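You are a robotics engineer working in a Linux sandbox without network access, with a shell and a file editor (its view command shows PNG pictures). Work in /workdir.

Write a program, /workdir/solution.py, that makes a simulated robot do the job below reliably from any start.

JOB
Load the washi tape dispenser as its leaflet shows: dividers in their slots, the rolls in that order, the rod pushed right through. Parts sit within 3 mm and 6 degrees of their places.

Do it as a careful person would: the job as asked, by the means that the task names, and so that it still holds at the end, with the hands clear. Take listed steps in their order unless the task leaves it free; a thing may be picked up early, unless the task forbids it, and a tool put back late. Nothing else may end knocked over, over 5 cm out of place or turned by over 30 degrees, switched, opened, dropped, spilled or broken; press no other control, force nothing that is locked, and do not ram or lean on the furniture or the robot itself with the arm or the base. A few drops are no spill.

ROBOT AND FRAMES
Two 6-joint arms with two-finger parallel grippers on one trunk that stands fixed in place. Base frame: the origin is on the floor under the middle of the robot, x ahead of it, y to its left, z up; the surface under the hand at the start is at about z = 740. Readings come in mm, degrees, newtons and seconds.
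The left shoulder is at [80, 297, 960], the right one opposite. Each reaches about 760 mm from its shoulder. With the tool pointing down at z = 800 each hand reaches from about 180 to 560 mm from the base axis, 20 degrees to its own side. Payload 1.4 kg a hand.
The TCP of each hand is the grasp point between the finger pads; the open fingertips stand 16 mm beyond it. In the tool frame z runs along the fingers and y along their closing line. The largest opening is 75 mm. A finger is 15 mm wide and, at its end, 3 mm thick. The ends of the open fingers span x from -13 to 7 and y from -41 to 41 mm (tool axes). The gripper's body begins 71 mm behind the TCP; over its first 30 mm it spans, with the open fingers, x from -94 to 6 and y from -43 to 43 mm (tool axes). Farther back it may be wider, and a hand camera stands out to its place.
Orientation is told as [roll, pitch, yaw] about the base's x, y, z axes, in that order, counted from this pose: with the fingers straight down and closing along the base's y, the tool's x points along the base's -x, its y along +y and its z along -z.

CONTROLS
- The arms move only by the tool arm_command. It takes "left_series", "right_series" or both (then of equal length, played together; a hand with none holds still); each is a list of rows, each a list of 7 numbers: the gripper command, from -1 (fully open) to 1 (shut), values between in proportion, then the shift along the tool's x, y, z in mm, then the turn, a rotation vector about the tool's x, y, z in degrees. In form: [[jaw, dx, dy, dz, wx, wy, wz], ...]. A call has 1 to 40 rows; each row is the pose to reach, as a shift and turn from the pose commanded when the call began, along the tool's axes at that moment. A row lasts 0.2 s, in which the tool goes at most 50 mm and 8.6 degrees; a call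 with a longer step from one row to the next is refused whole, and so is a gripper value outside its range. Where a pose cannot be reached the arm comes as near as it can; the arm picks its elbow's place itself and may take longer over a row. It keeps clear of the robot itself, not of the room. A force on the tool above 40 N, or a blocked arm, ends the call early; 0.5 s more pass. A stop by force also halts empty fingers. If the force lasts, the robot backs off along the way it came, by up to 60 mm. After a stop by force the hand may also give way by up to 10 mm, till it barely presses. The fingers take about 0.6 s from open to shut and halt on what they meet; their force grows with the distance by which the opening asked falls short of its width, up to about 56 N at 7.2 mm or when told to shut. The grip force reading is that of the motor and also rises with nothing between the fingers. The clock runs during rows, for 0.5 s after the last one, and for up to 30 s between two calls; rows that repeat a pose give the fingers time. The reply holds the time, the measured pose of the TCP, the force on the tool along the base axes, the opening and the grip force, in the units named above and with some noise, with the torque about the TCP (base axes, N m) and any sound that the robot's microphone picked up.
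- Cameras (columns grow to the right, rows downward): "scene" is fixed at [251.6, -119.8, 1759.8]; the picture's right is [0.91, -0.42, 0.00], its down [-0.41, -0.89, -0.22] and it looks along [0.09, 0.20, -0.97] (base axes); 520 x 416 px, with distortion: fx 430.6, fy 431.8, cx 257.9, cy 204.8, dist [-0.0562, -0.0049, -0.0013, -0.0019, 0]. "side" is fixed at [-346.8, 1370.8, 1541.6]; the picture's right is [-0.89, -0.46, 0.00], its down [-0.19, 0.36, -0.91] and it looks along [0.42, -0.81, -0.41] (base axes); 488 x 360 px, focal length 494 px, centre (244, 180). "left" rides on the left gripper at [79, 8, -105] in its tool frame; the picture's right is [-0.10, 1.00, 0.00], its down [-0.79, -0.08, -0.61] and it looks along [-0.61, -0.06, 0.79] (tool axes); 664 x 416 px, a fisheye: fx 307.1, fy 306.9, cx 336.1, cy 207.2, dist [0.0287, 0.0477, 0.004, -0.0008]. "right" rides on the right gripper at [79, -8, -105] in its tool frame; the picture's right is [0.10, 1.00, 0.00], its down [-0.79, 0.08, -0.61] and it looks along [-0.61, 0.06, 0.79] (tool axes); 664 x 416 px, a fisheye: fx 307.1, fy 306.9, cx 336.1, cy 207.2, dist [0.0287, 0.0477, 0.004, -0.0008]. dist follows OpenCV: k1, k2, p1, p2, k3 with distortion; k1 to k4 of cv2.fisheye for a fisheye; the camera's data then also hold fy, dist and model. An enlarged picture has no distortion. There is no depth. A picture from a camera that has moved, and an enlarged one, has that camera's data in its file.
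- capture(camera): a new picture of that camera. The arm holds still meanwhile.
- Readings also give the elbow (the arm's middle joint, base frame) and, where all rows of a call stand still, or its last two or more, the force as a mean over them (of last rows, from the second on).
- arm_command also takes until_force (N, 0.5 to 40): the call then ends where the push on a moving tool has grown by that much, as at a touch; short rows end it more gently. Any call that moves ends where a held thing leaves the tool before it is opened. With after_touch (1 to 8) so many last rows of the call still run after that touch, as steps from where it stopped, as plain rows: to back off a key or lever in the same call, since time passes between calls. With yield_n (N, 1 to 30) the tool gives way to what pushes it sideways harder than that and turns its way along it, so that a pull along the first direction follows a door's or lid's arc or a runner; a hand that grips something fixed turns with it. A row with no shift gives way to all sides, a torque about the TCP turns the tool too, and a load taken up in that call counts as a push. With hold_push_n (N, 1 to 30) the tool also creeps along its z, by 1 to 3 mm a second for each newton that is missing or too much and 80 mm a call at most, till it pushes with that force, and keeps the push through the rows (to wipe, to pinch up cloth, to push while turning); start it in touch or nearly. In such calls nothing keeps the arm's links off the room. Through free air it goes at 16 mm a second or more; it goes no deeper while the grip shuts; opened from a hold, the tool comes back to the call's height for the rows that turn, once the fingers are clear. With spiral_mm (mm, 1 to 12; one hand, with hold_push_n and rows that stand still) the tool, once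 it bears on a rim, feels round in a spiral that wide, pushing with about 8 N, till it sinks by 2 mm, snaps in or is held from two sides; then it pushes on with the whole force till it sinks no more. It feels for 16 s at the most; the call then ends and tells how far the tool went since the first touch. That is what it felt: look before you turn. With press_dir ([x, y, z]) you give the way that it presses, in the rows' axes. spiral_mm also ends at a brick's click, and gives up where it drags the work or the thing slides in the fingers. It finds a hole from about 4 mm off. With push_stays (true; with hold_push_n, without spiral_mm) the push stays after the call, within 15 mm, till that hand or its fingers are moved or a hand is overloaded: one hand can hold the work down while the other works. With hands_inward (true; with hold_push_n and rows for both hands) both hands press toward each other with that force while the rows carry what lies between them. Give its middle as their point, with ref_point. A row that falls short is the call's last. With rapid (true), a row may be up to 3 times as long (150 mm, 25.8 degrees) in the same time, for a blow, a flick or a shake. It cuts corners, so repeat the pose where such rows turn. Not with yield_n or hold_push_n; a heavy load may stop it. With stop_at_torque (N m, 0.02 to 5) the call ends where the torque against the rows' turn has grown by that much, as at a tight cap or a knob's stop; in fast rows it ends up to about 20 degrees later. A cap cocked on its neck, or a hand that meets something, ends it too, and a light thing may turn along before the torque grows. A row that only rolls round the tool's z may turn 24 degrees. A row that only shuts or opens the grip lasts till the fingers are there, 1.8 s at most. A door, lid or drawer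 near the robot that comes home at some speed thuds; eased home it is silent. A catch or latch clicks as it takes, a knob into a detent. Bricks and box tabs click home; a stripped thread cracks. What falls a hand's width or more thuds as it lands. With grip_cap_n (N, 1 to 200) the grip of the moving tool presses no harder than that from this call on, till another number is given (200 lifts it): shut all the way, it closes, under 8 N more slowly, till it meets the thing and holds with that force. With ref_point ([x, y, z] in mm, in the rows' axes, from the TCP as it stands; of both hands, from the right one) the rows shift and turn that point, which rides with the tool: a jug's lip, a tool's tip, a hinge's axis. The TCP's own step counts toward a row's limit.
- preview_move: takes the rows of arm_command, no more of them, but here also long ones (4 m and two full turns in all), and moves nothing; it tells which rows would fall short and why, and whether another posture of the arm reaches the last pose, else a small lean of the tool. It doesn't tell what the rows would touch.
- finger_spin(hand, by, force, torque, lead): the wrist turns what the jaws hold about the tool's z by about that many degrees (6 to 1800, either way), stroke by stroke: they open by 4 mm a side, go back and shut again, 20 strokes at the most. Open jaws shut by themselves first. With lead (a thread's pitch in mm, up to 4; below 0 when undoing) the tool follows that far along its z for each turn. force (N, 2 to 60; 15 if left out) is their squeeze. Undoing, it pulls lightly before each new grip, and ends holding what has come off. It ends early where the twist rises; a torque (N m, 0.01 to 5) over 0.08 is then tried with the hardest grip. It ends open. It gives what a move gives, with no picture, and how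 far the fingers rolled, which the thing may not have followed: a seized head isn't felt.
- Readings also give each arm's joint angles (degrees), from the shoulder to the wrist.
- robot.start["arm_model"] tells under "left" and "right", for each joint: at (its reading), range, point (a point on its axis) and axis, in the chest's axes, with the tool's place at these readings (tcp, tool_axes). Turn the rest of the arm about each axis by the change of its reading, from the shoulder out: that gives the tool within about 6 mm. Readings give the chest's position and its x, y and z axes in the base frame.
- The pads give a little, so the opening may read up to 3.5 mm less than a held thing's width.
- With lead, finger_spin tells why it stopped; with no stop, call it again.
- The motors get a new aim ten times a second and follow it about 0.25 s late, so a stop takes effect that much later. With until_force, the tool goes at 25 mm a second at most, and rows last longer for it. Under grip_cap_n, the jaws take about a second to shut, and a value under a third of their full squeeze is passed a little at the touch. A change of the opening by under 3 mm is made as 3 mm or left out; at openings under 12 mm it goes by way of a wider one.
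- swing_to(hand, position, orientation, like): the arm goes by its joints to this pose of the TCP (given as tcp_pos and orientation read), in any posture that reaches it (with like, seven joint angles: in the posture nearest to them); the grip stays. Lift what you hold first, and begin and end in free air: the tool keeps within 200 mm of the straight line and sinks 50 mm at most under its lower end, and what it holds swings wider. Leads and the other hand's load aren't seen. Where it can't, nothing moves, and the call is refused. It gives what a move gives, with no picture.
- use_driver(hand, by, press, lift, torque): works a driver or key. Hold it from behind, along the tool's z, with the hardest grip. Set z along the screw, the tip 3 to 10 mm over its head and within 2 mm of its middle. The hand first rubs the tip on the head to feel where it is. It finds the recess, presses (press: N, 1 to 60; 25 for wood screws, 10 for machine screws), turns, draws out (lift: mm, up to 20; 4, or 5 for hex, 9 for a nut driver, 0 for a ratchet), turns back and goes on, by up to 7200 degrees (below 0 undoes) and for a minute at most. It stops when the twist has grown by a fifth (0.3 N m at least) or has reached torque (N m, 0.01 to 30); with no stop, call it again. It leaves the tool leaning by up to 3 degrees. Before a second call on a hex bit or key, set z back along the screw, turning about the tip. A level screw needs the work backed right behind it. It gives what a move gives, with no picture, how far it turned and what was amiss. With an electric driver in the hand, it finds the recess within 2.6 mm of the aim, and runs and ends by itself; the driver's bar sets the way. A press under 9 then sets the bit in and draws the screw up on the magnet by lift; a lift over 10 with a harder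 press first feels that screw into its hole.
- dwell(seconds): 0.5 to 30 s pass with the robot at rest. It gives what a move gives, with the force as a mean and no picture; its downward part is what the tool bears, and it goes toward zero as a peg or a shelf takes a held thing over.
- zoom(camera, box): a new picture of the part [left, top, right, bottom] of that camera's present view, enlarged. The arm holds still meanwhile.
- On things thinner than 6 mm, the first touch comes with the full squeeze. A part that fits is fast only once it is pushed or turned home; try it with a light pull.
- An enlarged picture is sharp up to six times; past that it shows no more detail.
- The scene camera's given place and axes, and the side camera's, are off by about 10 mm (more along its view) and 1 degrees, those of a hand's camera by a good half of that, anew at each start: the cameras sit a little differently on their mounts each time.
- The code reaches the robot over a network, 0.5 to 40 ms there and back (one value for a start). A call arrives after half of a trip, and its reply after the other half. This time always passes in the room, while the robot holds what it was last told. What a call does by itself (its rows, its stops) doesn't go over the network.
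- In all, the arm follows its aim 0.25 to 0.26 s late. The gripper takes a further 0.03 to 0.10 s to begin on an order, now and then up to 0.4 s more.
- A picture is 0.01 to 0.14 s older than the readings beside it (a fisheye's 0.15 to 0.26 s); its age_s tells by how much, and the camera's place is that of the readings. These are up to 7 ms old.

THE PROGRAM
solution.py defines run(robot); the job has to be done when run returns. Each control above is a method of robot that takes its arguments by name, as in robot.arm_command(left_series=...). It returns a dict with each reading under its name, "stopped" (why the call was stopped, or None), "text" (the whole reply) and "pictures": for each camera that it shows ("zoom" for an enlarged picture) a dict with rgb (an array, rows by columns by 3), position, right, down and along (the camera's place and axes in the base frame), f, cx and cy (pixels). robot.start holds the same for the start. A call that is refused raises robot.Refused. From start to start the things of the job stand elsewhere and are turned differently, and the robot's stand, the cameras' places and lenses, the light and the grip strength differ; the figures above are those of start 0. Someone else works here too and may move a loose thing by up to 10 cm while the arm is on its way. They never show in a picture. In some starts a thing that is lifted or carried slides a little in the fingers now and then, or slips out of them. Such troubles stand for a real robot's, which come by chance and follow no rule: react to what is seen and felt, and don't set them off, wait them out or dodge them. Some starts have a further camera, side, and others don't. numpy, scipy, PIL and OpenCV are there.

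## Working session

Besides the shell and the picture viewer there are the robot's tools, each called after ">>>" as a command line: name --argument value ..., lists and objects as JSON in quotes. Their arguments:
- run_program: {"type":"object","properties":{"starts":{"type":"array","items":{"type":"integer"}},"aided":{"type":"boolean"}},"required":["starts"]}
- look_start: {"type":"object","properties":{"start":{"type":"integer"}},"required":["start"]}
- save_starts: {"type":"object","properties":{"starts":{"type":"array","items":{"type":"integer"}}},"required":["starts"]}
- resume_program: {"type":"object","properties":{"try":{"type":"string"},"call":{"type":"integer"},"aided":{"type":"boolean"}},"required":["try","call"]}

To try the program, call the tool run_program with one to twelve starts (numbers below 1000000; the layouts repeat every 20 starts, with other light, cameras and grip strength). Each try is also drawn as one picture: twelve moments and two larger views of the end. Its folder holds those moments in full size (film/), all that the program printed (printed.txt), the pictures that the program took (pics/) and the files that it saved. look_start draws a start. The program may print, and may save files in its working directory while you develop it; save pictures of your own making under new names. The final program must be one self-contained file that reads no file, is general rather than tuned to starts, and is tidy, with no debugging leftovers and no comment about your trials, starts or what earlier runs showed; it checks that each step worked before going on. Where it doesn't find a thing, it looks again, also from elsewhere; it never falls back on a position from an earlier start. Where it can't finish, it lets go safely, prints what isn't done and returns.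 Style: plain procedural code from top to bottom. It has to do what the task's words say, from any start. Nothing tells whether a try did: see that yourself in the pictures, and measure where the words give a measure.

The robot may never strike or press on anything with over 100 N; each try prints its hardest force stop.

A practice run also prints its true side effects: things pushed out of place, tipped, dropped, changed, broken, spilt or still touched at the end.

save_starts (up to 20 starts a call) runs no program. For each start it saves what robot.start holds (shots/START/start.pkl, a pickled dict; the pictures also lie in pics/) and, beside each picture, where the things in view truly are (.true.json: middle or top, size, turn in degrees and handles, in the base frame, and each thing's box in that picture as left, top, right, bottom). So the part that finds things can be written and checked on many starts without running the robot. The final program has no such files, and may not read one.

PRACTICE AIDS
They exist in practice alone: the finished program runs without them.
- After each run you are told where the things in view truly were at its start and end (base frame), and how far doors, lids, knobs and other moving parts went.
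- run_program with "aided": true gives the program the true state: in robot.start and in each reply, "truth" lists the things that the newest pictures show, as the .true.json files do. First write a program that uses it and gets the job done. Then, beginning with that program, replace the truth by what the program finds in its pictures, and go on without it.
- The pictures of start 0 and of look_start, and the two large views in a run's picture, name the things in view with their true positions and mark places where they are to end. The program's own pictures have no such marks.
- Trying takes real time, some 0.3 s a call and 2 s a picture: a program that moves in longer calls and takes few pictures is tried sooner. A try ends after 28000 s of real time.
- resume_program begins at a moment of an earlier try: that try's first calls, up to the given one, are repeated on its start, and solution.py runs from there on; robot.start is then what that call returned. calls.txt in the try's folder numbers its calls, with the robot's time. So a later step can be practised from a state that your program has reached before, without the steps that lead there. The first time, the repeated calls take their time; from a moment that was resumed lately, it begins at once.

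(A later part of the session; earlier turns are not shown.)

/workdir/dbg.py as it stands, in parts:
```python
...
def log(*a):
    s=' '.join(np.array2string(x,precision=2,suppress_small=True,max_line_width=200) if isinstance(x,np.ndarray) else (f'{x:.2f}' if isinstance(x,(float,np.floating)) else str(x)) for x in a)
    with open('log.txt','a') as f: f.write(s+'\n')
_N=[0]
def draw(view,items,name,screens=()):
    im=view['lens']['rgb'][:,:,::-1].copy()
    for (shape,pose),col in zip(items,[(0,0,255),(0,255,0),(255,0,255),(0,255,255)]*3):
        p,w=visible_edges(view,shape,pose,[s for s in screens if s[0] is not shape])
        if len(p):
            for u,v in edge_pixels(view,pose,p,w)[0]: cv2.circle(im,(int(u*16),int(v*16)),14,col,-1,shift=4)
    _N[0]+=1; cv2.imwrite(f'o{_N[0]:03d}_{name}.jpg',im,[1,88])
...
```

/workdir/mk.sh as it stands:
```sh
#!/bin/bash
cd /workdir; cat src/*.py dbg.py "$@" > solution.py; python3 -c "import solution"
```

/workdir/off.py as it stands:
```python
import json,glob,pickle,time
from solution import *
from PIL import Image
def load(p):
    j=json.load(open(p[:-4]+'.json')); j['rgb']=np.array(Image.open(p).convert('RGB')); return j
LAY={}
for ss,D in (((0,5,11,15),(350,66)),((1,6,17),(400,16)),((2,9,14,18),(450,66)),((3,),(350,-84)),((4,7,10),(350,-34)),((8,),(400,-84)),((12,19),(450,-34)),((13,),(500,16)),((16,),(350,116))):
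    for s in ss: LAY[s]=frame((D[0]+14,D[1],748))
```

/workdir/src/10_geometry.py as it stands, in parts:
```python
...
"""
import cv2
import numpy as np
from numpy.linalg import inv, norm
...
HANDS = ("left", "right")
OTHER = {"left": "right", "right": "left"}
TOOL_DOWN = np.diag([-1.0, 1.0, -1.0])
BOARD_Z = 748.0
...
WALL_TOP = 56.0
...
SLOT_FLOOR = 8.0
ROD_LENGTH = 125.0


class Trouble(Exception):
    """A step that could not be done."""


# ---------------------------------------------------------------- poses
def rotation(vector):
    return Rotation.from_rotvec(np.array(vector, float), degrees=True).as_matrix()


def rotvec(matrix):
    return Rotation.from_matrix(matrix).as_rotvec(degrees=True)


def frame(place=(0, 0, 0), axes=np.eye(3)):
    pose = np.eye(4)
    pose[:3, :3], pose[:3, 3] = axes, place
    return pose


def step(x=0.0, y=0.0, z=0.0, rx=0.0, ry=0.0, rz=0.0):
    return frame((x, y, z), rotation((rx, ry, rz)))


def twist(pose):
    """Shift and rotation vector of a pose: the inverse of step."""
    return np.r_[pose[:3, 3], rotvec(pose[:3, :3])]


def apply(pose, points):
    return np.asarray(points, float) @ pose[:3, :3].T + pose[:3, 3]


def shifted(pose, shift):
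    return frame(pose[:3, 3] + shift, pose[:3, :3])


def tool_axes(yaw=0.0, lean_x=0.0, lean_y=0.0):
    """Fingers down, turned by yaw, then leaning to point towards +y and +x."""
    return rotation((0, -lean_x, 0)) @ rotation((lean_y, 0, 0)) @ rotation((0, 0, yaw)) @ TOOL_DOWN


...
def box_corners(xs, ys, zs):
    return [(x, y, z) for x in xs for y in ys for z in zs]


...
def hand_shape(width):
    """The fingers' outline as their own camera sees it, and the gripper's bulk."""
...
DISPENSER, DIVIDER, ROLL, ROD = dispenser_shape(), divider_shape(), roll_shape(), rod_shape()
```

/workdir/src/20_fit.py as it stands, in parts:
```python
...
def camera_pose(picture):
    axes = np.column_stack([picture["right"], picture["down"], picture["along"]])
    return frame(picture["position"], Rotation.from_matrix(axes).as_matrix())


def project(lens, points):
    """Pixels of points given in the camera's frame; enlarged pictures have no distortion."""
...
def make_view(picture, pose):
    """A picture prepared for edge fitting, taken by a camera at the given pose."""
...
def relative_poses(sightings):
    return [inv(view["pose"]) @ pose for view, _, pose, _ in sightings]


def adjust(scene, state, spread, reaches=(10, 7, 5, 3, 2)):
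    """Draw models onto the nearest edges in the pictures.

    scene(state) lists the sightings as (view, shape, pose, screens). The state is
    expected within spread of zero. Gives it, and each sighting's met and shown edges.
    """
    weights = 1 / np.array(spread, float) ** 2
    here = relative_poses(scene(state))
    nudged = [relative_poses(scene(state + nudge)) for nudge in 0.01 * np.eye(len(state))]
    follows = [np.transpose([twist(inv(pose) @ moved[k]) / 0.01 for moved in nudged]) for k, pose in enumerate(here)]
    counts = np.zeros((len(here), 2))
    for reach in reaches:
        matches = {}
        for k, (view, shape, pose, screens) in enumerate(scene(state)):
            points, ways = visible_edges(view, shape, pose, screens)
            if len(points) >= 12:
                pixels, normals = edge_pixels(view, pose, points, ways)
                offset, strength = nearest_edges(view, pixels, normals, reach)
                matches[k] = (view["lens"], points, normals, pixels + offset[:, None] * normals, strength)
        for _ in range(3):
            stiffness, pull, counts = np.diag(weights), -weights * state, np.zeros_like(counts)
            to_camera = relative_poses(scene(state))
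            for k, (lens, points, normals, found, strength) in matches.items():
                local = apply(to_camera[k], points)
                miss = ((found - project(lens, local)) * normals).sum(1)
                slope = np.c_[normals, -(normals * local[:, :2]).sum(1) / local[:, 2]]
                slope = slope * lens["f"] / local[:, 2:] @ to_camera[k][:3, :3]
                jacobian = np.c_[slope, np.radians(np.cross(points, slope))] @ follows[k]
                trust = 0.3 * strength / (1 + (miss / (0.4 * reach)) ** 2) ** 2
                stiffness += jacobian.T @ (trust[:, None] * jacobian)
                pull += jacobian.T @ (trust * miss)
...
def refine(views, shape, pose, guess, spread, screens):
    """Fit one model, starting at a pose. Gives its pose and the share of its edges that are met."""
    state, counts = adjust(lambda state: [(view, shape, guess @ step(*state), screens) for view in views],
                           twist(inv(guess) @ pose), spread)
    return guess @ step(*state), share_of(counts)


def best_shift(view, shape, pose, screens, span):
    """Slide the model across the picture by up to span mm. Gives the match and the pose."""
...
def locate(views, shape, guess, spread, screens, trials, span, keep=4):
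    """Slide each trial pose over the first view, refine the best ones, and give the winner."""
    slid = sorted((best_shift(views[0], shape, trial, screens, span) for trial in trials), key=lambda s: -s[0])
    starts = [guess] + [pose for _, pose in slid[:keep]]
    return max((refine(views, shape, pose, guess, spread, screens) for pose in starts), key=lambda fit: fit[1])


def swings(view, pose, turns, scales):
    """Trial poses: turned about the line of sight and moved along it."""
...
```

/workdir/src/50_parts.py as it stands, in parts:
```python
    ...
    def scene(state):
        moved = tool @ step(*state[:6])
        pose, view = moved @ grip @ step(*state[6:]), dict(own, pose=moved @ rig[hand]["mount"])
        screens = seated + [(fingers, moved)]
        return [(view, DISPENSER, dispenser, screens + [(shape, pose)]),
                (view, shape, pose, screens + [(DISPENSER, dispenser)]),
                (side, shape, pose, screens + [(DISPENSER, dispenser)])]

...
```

```bash
cd /workdir && cp -r src src_old && python3 - <<'E'
import re
def sub(path, old, new, count=1):
    s=open(path).read()
    assert old in s, (path, old)
    open(path,'w').write(s.replace(old,new,count))
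g='src/10_geometry.py'
sub(g,'import cv2\n','import itertools\n\nimport cv2\n')
sub(g,'ROD_LENGTH = 125.0\n','''ROD_LENGTH = 125.0

# Hue from, hue to, least saturation.
COLOURS = {"pink": (300, 365, 0.15), "yellow": (41, 64, 0.42), "green": (105, 172, 0.2), "blue": (217, 250, 0.36),
           "wood": (8, 39, 0.28), "board": (175, 217, 0.07)}
ROLL_COLOURS = ("blue", "green", "pink", "yellow")
''')
f='src/20_fit.py'
sub(f,'def adjust(scene, state, spread, reaches=(10, 7, 5, 3, 2)):','def adjust(scene, state, spread, ties=lambda state: np.zeros(1)):')
sub(f,'''    expected within spread of zero. Gives it, and each sighting's met and shown edges.
''','''    expected within spread of zero, and ties(state) is to be zero as well.
    Gives the state, and each sighting's met and shown edges.
''')
sub(f,'''    nudged = [relative_poses(scene(state + nudge)) for nudge in 0.01 * np.eye(len(state))]
''','''    nudges = 0.01 * np.eye(len(state))
    nudged = [relative_poses(scene(state + nudge)) for nudge in nudges]
''')
sub(f,'''    counts = np.zeros((len(here), 2))
    for reach in reaches:''','''    strain = np.array([(ties(state + nudge) - ties(state)) / 0.01 for nudge in nudges])
    for reach in (10, 7, 5, 3, 2):''')
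sub(f,'''            stiffness, pull, counts = np.diag(weights), -weights * state, np.zeros_like(counts)
            to_camera = relative_poses(scene(state))
''','''            stiffness, pull = np.diag(weights) + strain @ strain.T, -weights * state - strain @ ties(state)
            to_camera, counts = relative_poses(scene(state)), np.zeros((len(here), 2))
''')
E
cat > src/30_arm.py <<'E'
# ---------------------------------------------------------------- the arms

JOINTS = [0, 1, 3, 4, 5, 6]
WRIST = (0, 0, -166)


def new_rig(robot):
    """All that the program knows while it runs."""
    rig = {"robot": robot, "readings": dict(robot.start), "arms": robot.start["arm_model"],
           "dispenser": None, "seated": [], "braced": False}
    for hand in HANDS:
        lens = robot.start["pictures"][hand]
        rig[hand] = {"lens": lens, "mount": inv(read_pose(rig, hand)) @ camera_pose(lens), "calibrated": False,
                     "gains": white_balance(lens["rgb"]), "jaw": -1.0, "error": np.zeros(6), "held": None}
    return rig


def call(rig, control, **arguments):
    try:
        reply = getattr(rig["robot"], control)(**arguments)
    except rig["robot"].Refused as refusal:
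        raise Trouble(f"the robot refused a call ({refusal})")
    rig["readings"].update(reply)
    return reply


def reading(rig, hand, name):
    return np.array(rig["readings"][hand + "_" + name], float)


def read_pose(rig, hand):
    axes = Rotation.from_euler("xyz", reading(rig, hand, "orientation"), degrees=True).as_matrix()
    return frame(reading(rig, hand, "tcp_pos"), axes @ TOOL_DOWN)


def tool_pose(rig, hand):
    """Where the tool truly is: the reading, corrected by what the camera last saw."""
    read, error = read_pose(rig, hand), rig[hand]["error"]
    return frame(read[:3, 3] + error[:3], rotation(error[3:]) @ read[:3, :3])


def gap(goal, pose):
    """Shift and turn from a pose to a goal, along the base axes."""
    return np.r_[goal[:3, 3] - pose[:3, 3], rotvec(goal[:3, :3] @ pose[:3, :3].T)]


def kinematics(rig, hand, angles):
    """The tool's pose at these joint angles, and its Jacobian (per degree)."""
    model = rig["arms"][hand]
    chain, axes, points = frame(rig["readings"]["chest position"]), [], []
    for joint, angle in zip(JOINTS, angles):
        axis, point = np.array(model["axis"][joint]), np.array(model["point"][joint])
        axes.append(chain[:3, :3] @ axis)
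        points.append(apply(chain, point))
        turn = rotation(axis * (angle - model["at"][joint]))
        chain = chain @ frame(point - turn @ point, turn)
    pose = chain @ frame(model["tcp"], np.array(model["tool_axes"]).T)
    return pose, np.vstack([np.radians(np.cross(axes, pose[:3, 3] - np.array(points))).T, np.transpose(axes)])


def leeway(rig, hand, goal):
    """Degrees that the tightest joint has left at this pose; below 0 where it can't be reached."""
    error = rig[hand]["error"]
    goal = frame(goal[:3, 3] - error[:3], rotation(-error[3:]) @ goal[:3, :3])
    low, high = np.array(rig["arms"][hand]["range"])[JOINTS].T
    angles, scale = np.array([20.0, 35, 85, 50, 90, 0]), np.array([1, 1, 1, 3, 3, 3])
    for _ in range(30):
        pose, jacobian = kinematics(rig, hand, angles)
        miss, jacobian = gap(goal, pose) * scale, jacobian * scale[:, None]
        if norm(miss) < 0.5:
            return min((angles - low).min(), (high - angles).min(), (angles[2] - 20) / 2)
        change = np.linalg.solve(jacobian.T @ jacobian + 0.02 * np.eye(6), jacobian.T @ miss)
        angles = angles + change * min(1, 25 / np.abs(change).max())
    return -10 - norm(miss)


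def play(rig, hand, changes, **options):
    """Run rows given as shifts and turns along the base axes."""
    axes = read_pose(rig, hand)[:3, :3]
    rows = [[rig[hand]["jaw"], *map(float, np.r_[change[:3] @ axes, change[3:] @ axes])] for change in changes]
    reply = call(rig, "arm_command", **{hand + "_series": rows}, **options)
    log("NOTE", hand, reply["stopped"], rig["readings"]["time_s"]) if reply["stopped"] else 0  #dev
    return reply


def move(rig, hand, goal, pace=30.0, **options):
    """Go straight to a pose, by at most pace mm a row."""
    change = gap(goal, tool_pose(rig, hand))
    count = int(min(38, max(1, np.ceil(norm(change[:3]) / pace), np.ceil(norm(change[3:]) / 7))))
    reply = play(rig, hand, [change * min(1, (i + 1) / count) for i in range(count + 1)], **options)
    if reply["stopped"] and not options:
        raise Trouble(reply["stopped"])


def lift(rig, hand, height, pace=20.0):
    move(rig, hand, shifted(tool_pose(rig, hand), (0, 0, height)), pace)


def travel(rig, hand, goal):
    """Go to a pose by way of a height that clears everything on the board."""
    here = tool_pose(rig, hand)
    height = BOARD_Z + 125
    if here[2, 3] < height - 10 and norm((goal - here)[:2, 3]) > 15:
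        lift(rig, hand, height - here[2, 3])
    move(rig, hand, shifted(goal, (0, 0, max(0, height - goal[2, 3]))), 35)
    if goal[2, 3] < height:
        move(rig, hand, goal)


def set_jaws(rig, hand, width, **options):
    rig[hand]["jaw"] = float(np.clip(1 - width / 37.5, -1, 1))
    play(rig, hand, [np.zeros(6)] * 3, **options)


def press(rig, hand, changes, force):
    """Run rows given in the dispenser's axes while pressing down with a steady force."""
    axes = rig["dispenser"][:3, :3]
    changes = [np.r_[axes @ change[:3], axes @ change[3:]] for change in changes]
    play(rig, hand, changes, hold_push_n=force, press_dir=[-float(value) for value in read_pose(rig, hand)[2, :3]])


def zigzag(axis, amplitude, count):
    """Rows that go to one side, to the other and back."""
    phases = 2 * np.pi * np.arange(1, count + 1) / count
    return np.outer(amplitude * 2 / np.pi * np.arcsin(np.sin(phases)), np.eye(6)[axis])


def ramp(change, count, rise):
    """Rows that make a change within the first rise of them, and keep it."""
    return np.outer(np.minimum(1, np.arange(1, count + 1) / rise), change)


# ---------------------------------------------------------------- looking with a hand

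def held_pose(rig, hand):
    return tool_pose(rig, hand) @ rig[hand]["grip"]


def in_dispenser(rig, pose):
    return twist(inv(rig["dispenser"]) @ pose)


def seated_screens(rig, but=None):
    return [(part["shape"], rig["dispenser"] @ part["place"]) for part in rig["seated"] if part is not but]


def screens_for(rig, part=None):
    """All known things that may hide a part, or else the dispenser."""
    screens = [(hand_shape(float(reading(rig, hand, "width"))), tool_pose(rig, hand)) for hand in HANDS]
    screens += [(rig[hand]["held"]["shape"], held_pose(rig, hand)) for hand in HANDS if rig[hand]["held"]]
    return screens + seated_screens(rig, part) + ([(DISPENSER, rig["dispenser"])] if part else [])


def look(rig, hand, points, margin):
    """An enlarged picture from a hand's camera that holds these points."""
    pose, lens = tool_pose(rig, hand) @ rig[hand]["mount"], rig[hand]["lens"]
    size = np.array(lens["rgb"].shape[1::-1])
    pixels = np.clip(project(lens, apply(inv(pose), points)), 0, size)
    half = np.clip(np.ptp(pixels, axis=0).max() / 2 + margin, 50, size.min() / 2 - 1)
    middle = np.clip((pixels.min(0) + pixels.max(0)) / 2, half, size - half)
    box = [int(edge) for edge in (*(middle - half), *(middle + half))]
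    return make_view(call(rig, "zoom", camera=hand, box=box)["pictures"]["zoom"], pose)


def calibrate_mount(rig, hand):
    """Find where the camera sits on the hand from the outline of the open fingers."""
    tool = tool_pose(rig, hand)
    fingers = dict(hand_shape(float(reading(rig, hand, "width"))), opaque=False)
    view = look(rig, hand, apply(tool, box_corners([5], (-50, 50), (16, -30))), 20)
    trials = swings(view, tool, [0], np.arange(0.88, 1.13, 0.02))
    found, share = locate([view], fingers, tool, (8, 8, 8, 0.5, 0.5, 0.5), [], trials, 16)
    log("mount", hand, share, twist(inv(tool) @ found))  #dev
    if share > 0.55:
        rig[hand].update(mount=inv(found) @ view["pose"], calibrated=True)


def dispenser_points(pose):
    return apply(pose, box_corners((-50, 36), (-65, 65), (10, WALL_TOP)))


def fit_dispenser(view, guess, screens, span):
    """The dispenser's pose in a view, within span mm of the guess, and how well it fits."""
    spread = (20, 20, 20, 6, 6, 6)
    if span <= 10:
        return locate([view], DISPENSER, guess, spread, screens, swings(view, guess, (-1.5, 0, 1.5), (0.98, 1, 1.02)), span, 2)
    trials = swings(view, guess, range(-8, 9, 2), (0.92, 0.96, 1, 1.04, 1.08))
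    pose, _ = locate([view], DISPENSER, guess, spread, screens, trials, span)
    middle = apply(pose, (0, 0, 30))
    tilts = [frame(middle) @ step(rx=rx, ry=ry) @ frame(-middle) @ pose for rx in (-4, 0, 4) for ry in (-4, 0, 4)]
    return locate([view], DISPENSER, pose, spread, screens, tilts, 8, 3)


def watch(rig, hand, span, points=np.zeros((0, 3))):
    """A view of the dispenser and of these points, with the hand's pose and the view's corrected by it."""
    known = rig["dispenser"]
    for span in (span, 40):
        view = look(rig, hand, np.vstack([dispenser_points(known), points]), 25 if span > 10 else 5)
        found, share = fit_dispenser(view, known, screens_for(rig), span)
        view["share"] = share  #dev
        pose = known @ inv(found) @ view["pose"]
        error = gap(pose @ inv(rig[hand]["mount"]), read_pose(rig, hand))
        log("   watch", hand, share, twist(inv(known) @ found).round(1), "err", error.round(1)) if share < 0.5 or span > 10 or norm(found[:3, 3] - known[:3, 3]) > 3 else 0  #dev
        if share > 0.42 and norm(error[:3]) < 45 and norm(error[3:]) < 20:
            view["pose"], rig[hand]["error"] = pose, error
            return view
        draw(view, [(DISPENSER, found)], "nodisp")  #dev
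    raise Trouble("the dispenser is not where it was")


def outward(hand):
    return 1 if hand == "left" else -1


def take_post(rig, hand):
    """Put a hand where its camera sees the dispenser from the side."""
    side = outward(hand)
    if not rig[hand]["held"]:
        rig[hand]["jaw"] = -1.0
    travel(rig, hand, rig["dispenser"] @ frame((-40, side * 200, 190), tool_axes(-70 * side, 10, -30 * side)))
    watch(rig, hand, 40)


E
cat > src/40_survey.py <<'E'
# ---------------------------------------------------------------- finding things by their colours

def white_balance(rgb):
    """Gains that make the gripper's body, at the foot of a hand's picture, grey."""
    rows, columns = rgb.shape[:2]
    body = rgb[int(0.89 * rows):int(0.975 * rows), int(0.36 * columns):int(0.65 * columns)].reshape(-1, 3) + 1.0
    tint = body[body.sum(1) <= np.percentile(body.sum(1), 70)].mean(0)
    return tint.mean() / tint


def colour_masks(rgb, gains):
    balanced = cv2.GaussianBlur((rgb * gains / 255).astype(np.float32), (0, 0), 0.8)
    hue, saturation, value = cv2.split(cv2.cvtColor(balanced, cv2.COLOR_RGB2HSV))
    masks = {name: ((hue - low) % 360 < high - low) & (saturation > least) & (value > 0.08)
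             for name, (low, high, least) in COLOURS.items()}
    bright = np.median(value[masks["board"]]) if masks["board"].any() else 0.5
    masks["dark wood"] = masks["wood"] & (value < 0.8 * bright)
    masks["pale"] = ~masks["board"] & (saturation < 0.24) & (value > 0.6 * bright)
    return masks


def blobs(mask, closing, opening):
    """The mask's patches as arrays of rows and columns, the largest first."""
    mask = cv2.morphologyEx(mask.astype(np.uint8), cv2.MORPH_CLOSE, np.ones((closing, closing)))
    count, labels, stats, _ = cv2.connectedComponentsWithStats(cv2.morphologyEx(mask, cv2.MORPH_OPEN, np.ones((opening, opening))))
    largest = 1 + np.argsort(-stats[1:, cv2.CC_STAT_AREA])[:8]
    return [np.argwhere(labels == label) for label in largest]


def hull_mask(points, size):
    outline = cv2.convexHull(np.clip(points, -5000, 5000).astype(np.int32))
    return cv2.fillConvexPoly(np.zeros(size, np.uint8), outline, 1) > 0


def map_board(rig, hand, height):
    """A new picture laid onto a level plane over the board: its points and their colour masks."""
    picture = call(rig, "capture", camera=hand)["pictures"][hand]
    xs, ys = np.meshgrid(np.arange(100, 760, 2.5), np.arange(-600, 600, 2.5), indexing="ij")
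    grid = np.dstack([xs, ys, np.full_like(xs, BOARD_Z + height)])
    local = apply(inv(tool_pose(rig, hand) @ rig[hand]["mount"]), grid)
    pixels = np.where(local[..., 2:] > 20, project(picture, local), -9).astype(np.float32)
    flat = cv2.remap(picture["rgb"], pixels, None, cv2.INTER_LINEAR)
    masks = colour_masks(flat, rig[hand]["gains"])
    pieces = blobs(masks["board"], 1, 7)
    pieces = [piece[:, ::-1] for piece in pieces if len(piece) > len(pieces[0]) / 5]
    masks["on board"] = hull_mask(np.vstack(pieces), xs.shape) if pieces else np.ones(xs.shape, bool)
    save_map(flat, masks, picture)  #dev
    return grid, masks


def square_up(rig):
    """Shift and turn the dispenser's pose till both wrists lie where their joints say."""
    read, seen = (np.array([apply(pose(rig, hand), WRIST) for hand in HANDS]) * (1, 1, 0) for pose in (read_pose, tool_pose))
    yaw = np.degrees(np.cross(seen[0] - seen[1], read[0] - read[1])[2] / norm(read[0] - read[1]) ** 2)
    change = frame(read.mean(0)) @ step(rz=yaw) @ frame(-seen.mean(0))
    rig["dispenser"] = change @ rig["dispenser"]
    for hand in HANDS:
        rig[hand]["error"] = gap(change @ tool_pose(rig, hand), read_pose(rig, hand))
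    log("NOTE dispenser", twist(rig["dispenser"]).round(1), rig["left"]["error"].round(1), rig["right"]["error"].round(1))  #dev


def spot_dispenser(rig, hand):
    """Try the pale patches on the board for the dispenser. Gives whether it was found."""
    grid, masks = map_board(rig, hand, 25)
    for patch in blobs(masks["pale"] & masks["on board"], 5, 9)[:2]:
        middle = grid[tuple(patch.T)].mean(0) - (0, 0, 25)
        view = look(rig, hand, dispenser_points(frame(middle)), 40)
        for yaw in (0, 16, -16, 32, -32):
            rig["dispenser"] = frame(middle) @ step(rz=yaw) @ step(14)
            found, share = fit_dispenser(view, rig["dispenser"], screens_for(rig), 50)
            log("spot", hand, middle, yaw, share, twist(found))  #dev
            if share > 0.48:
                draw(view, [(DISPENSER, found)], "spot")  #dev
                rig["dispenser"] = step(*found[:2, 3], BOARD_Z, rz=twist(found)[5])
                tool = rig["dispenser"] @ inv(found) @ tool_pose(rig, hand)
                rig[hand]["error"] = gap(tool, read_pose(rig, hand))
                return True
    return False


def find_dispenser(rig):
    """Look over the table from one pair of places after another, then sight the dispenser from both sides."""
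    rig["dispenser"] = rig["dispenser"] if rig["seated"] else frame()
    for x, y, z, lean in ((280, 260, 960, 0), (380, 230, 960, 8), (300, 130, 990, 10), (420, 140, 980, 20), (330, 340, 960, 10)):
        for hand in HANDS:
            travel(rig, hand, frame((x, outward(hand) * y, z), tool_axes(0, lean)))
            if not rig[hand]["calibrated"]:
                calibrate_mount(rig, hand)
        if all(rig[hand]["calibrated"] for hand in HANDS) and any(spot_dispenser(rig, hand) for hand in HANDS):
            for hand in HANDS:
                take_post(rig, hand)
            return square_up(rig)
    raise Trouble("the dispenser is not to be found")


def roll_colour(rig, hand, view, pose):
    masks = colour_masks(view["lens"]["rgb"], rig[hand]["gains"])
    inside = hull_mask(project(view["lens"], apply(inv(view["pose"]) @ pose, ROLL["points"])), masks["pink"].shape)
    return max(ROLL_COLOURS, key=lambda colour: (masks[colour] & inside).sum())


def fit_standing(view, part, middle, screens, span):
    """The best fit of a part that stands on the board, turned any way, within span mm of a point."""
    eye, shape, slid = view["pose"][:3, 3], part["shape"], []
    for yaw in range(-part["turns"] // 2, part["turns"] // 2, part["yaw step"]):
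        trial = frame(middle) @ step(rz=yaw) @ frame(-np.array(part["middle"]))
        match, pose = best_shift(view, shape, trial, screens, span)
        sight = pose[:3, 3] - eye
        slid.append((match, frame(eye + sight * (trial[2, 3] - eye[2]) / sight[2], trial[:3, :3])))
    starts = [pose for _, pose in sorted(slid, key=lambda fit: -fit[0])[:4]]
    return max((refine([view], shape, pose, pose, (8, 8, 2, 0.3, 0.01, 8), screens) for pose in starts), key=lambda fit: fit[1])


def spot_part(rig, hand, part):
    """Try the patches of a part's colour outside the dispenser. Gives whether the part was found."""
    grid, masks = map_board(rig, hand, part["height"])
    eye = (tool_pose(rig, hand) @ rig[hand]["mount"])[:3, 3]
    rays = apply(rig["dispenser"], box_corners((-66, 38), (-68, 68), (0, 60))) - eye
    shadow = (eye + rays * (grid[0, 0, 2] - eye[2]) / rays[:, 2:] - grid[0, 0]) / 2.5
    near = cv2.dilate(masks["on board"].astype(np.uint8), np.ones((1 if part["colour"] == "wood" else 25,) * 2)) > 0
    fits = []
    for patch in blobs(masks[part["colour"]] & near & ~hull_mask(shadow[:, 1::-1], near.shape), 3, 2)[:3]:
        points = grid[tuple(patch.T)]
        middle = (points.min(0) + points.max(0)) / 2
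        radius = norm(points - middle, axis=1).max()
        if 0.4 * part["radius"] < radius < part["radius"] + 70:
            span = max(12, radius - part["radius"] + 12)
            view = look(rig, hand, middle + np.array(box_corners(*[(-radius, radius)] * 2, (0,))), 15)
            pose, share = fit_standing(view, part, middle, screens_for(rig, part), span)
            log("spot", part["name"], hand, radius, share, in_dispenser(rig, pose))  #dev
            draw(view, [(part["shape"], pose)], "spot", screens_for(rig, part))  #dev
            if share > 0.45 and (part["shape"] is not ROLL or roll_colour(rig, hand, view, pose) == part["colour"]):
                fits.append((share, pose))
    if fits:
        part["place"] = inv(rig["dispenser"]) @ max(fits, key=lambda fit: fit[0])[1]
    return bool(fits)


def find_part(rig, part):
    """Look for a loose part with one hand and then the other, from one place after another."""
    for x, y, z, lean in ((-65, 200, 205, 0), (0, 260, 205, 10), (-90, 120, 205, 0), (-60, 320, 190, 0)):
        for hand in (part["hand"], OTHER[part["hand"]]):
            take_post(rig, OTHER[hand])
            rig[hand]["jaw"] = -1.0
            lookout = rig["dispenser"] @ frame((x, outward(hand) * y, z), tool_axes(0, lean))
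            travel(rig, hand, shifted(lookout, (max(0, 280 - lookout[0, 3]), 0, 0)))
            watch(rig, hand, 30)
            if spot_part(rig, hand, part):
                return
    raise Trouble("the " + part["name"] + " is not to be found")


def drawn_order(masks):
    """The colours of the largest row of four drawn rolls that has a knob at one end, that end last."""
    patches = [[(len(patch), *patch.mean(0)) for patch in blobs(masks[colour], 3, 2)[:6]] for colour in ROLL_COLOURS]
    dark, rows = np.argwhere(masks["wood"]), []
    for four in itertools.product(*patches):
        areas, points = np.array(four)[:, 0], np.array(four)[:, 1:]
        along, across = ((points - points.mean(0)) @ np.linalg.svd(points - points.mean(0))[2].T).T
        order, pitch = np.argsort(along), np.ptp(along) / 3
        if max(np.abs(np.diff(along[order]) - pitch).max(), np.abs(across).max()) > pitch / 4 or areas.min() < pitch ** 2 / 3:
            continue
        ends = points[order[[0, 3]]]
        knobs = [(norm(dark - spot, axis=1) < 0.35 * pitch).sum() / (0.385 * pitch ** 2) for spot in ends + 0.39 * (ends - ends[::-1])]
        log("row", [ROLL_COLOURS[k] for k in order], areas, pitch, np.array(knobs))  #dev
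        if max(knobs) > 0.4 and min(knobs) < max(knobs) / 3:
            rows.append((areas.sum(), [ROLL_COLOURS[k] for k in (order if knobs[1] > knobs[0] else order[::-1])]))
    return max(rows)[1] if rows else None


def read_leaflet(rig):
    """The rolls' colours from the blind end to the knob, as the leaflet behind the board shows them."""
    for y, lean in ((-60, 45), (-160, 45), (40, 45), (-60, 35), (-260, 45), (140, 45)):
        hand = "right" if y < 0 else "left"
        take_post(rig, OTHER[hand])
        travel(rig, hand, rig["dispenser"] @ frame((-10, y, 190), tool_axes(0, lean)))
        rgb = call(rig, "capture", camera=hand)["pictures"][hand]["rgb"]
        order = drawn_order(colour_masks(rgb, rig[hand]["gains"]))
        log("NOTE order", order)  #dev
        if order:
            return order
    raise Trouble("the leaflet is not to be read")


E
cat >> dbg.py <<'E'
def save_map(flat,masks,picture):
    im=flat.copy()//3
    for k,c in (('on board',(40,40,40)),('board',(0,90,110)),('pale',(255,255,255)),('wood',(200,120,0)),('dark wood',(120,60,0)),('pink',(255,0,255)),('yellow',(255,255,0)),('green',(0,255,0)),('blue',(0,0,255))): im[masks[k]&(masks['on board']|(k in ROLL_COLOURS))]=c
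    _N[0]+=1; cv2.imwrite(f'o{_N[0]:03d}_map.jpg',np.vstack([flat,im])[:,:,::-1],[1,88])
E
echo 'def run(robot): pass' > nul.py; mv src/50_parts.py /tmp/50_old.py; ./mk.sh nul.py
cat > t6.py <<'E'
import pickle,glob,os,numpy as np,solution
from solution import *
from off import load
solution.log=lambda *a: print('    ',*[np.round(x,2) if not isinstance(x,(str,list)) else x for x in a])
for r in ('014_start3','014_start13'):
    rgb=pickle.load(open(f'runs/{r}/survey.pkl','rb'))['leaf'][0]['rgb']
    print(r,drawn_order(colour_masks(rgb,white_balance(rgb))))
for s in range(20):
    for h in ('left','right'):
        rgb=load(f'shots/{s}/pics/000_{h}.png')['rgb']
        o=drawn_order(colour_masks(rgb,white_balance(rgb)))
        if o: print(s,h,o)
E
python3 t6.py
```

```text
     row ['blue', 'green', 'yellow', 'pink'] [134. 213. 254. 248.] 15.11 [0.83 0.  ]
014_start3 ['pink', 'yellow', 'green', 'blue']
     row ['blue', 'green', 'yellow', 'pink'] [149. 278. 335. 305.] 16.91 [0.49 0.  ]
     row ['blue', 'green', 'yellow', 'pink'] [ 45. 119. 138. 142.] 10.27 [0.05 0.  ]
014_start13 ['pink', 'yellow', 'green', 'blue']
     row ['green', 'pink', 'blue', 'yellow'] [349. 633. 580. 270.] 27.31 [0.02 0.  ]
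     row ['blue', 'green', 'yellow', 'pink'] [ 74. 146. 189. 200.] 12.79 [0.54 0.  ]
0 right ['pink', 'yellow', 'green', 'blue']
     row ['pink', 'yellow', 'green', 'blue'] [ 70. 127. 170. 163.] 12.18 [0.   0.46]
1 right ['pink', 'yellow', 'green', 'blue']
     row ['green', 'pink', 'blue', 'yellow'] [281. 568. 582. 331.] 27.1 [0.03 0.  ]
     row ['green', 'pink', 'blue', 'yellow'] [257. 476. 392. 221.] 25.73 [0.05 0.  ]
     row ['green', 'pink', 'blue', 'yellow'] [379. 434. 534. 614.] 29.04 [0.   0.04]
     row ['yellow', 'blue', 'pink', 'green'] [286. 455. 506. 340.] 27.49 [0.   0.02]
     row ['pink', 'yellow', 'green', 'blue'] [ 42.  83. 104. 106.] 9.44 [0.   0.15]
     row ['yellow', 'blue', 'pink', 'green'] [355. 683. 712. 334.] 30.59 [0.   0.11]
     row ['yellow', 'blue', 'pink', 'green'] [402. 403. 466. 465.] 27.7 [0. 0.]
     row ['green', 'pink', 'blue', 'yellow'] [240. 492. 352. 245.] 26.69 [0.05 0.  ]
     row ['green', 'pink', 'blue', 'yellow'] [306. 568. 513. 295.] 27.81 [0.07 0.  ]
     row ['yellow', 'blue', 'pink', 'green'] [289. 572. 578. 338.] 26.97 [0.   0.03]
     row ['yellow', 'blue', 'pink', 'green'] [287. 351. 413. 399.] 27.13 [0. 0.]
```

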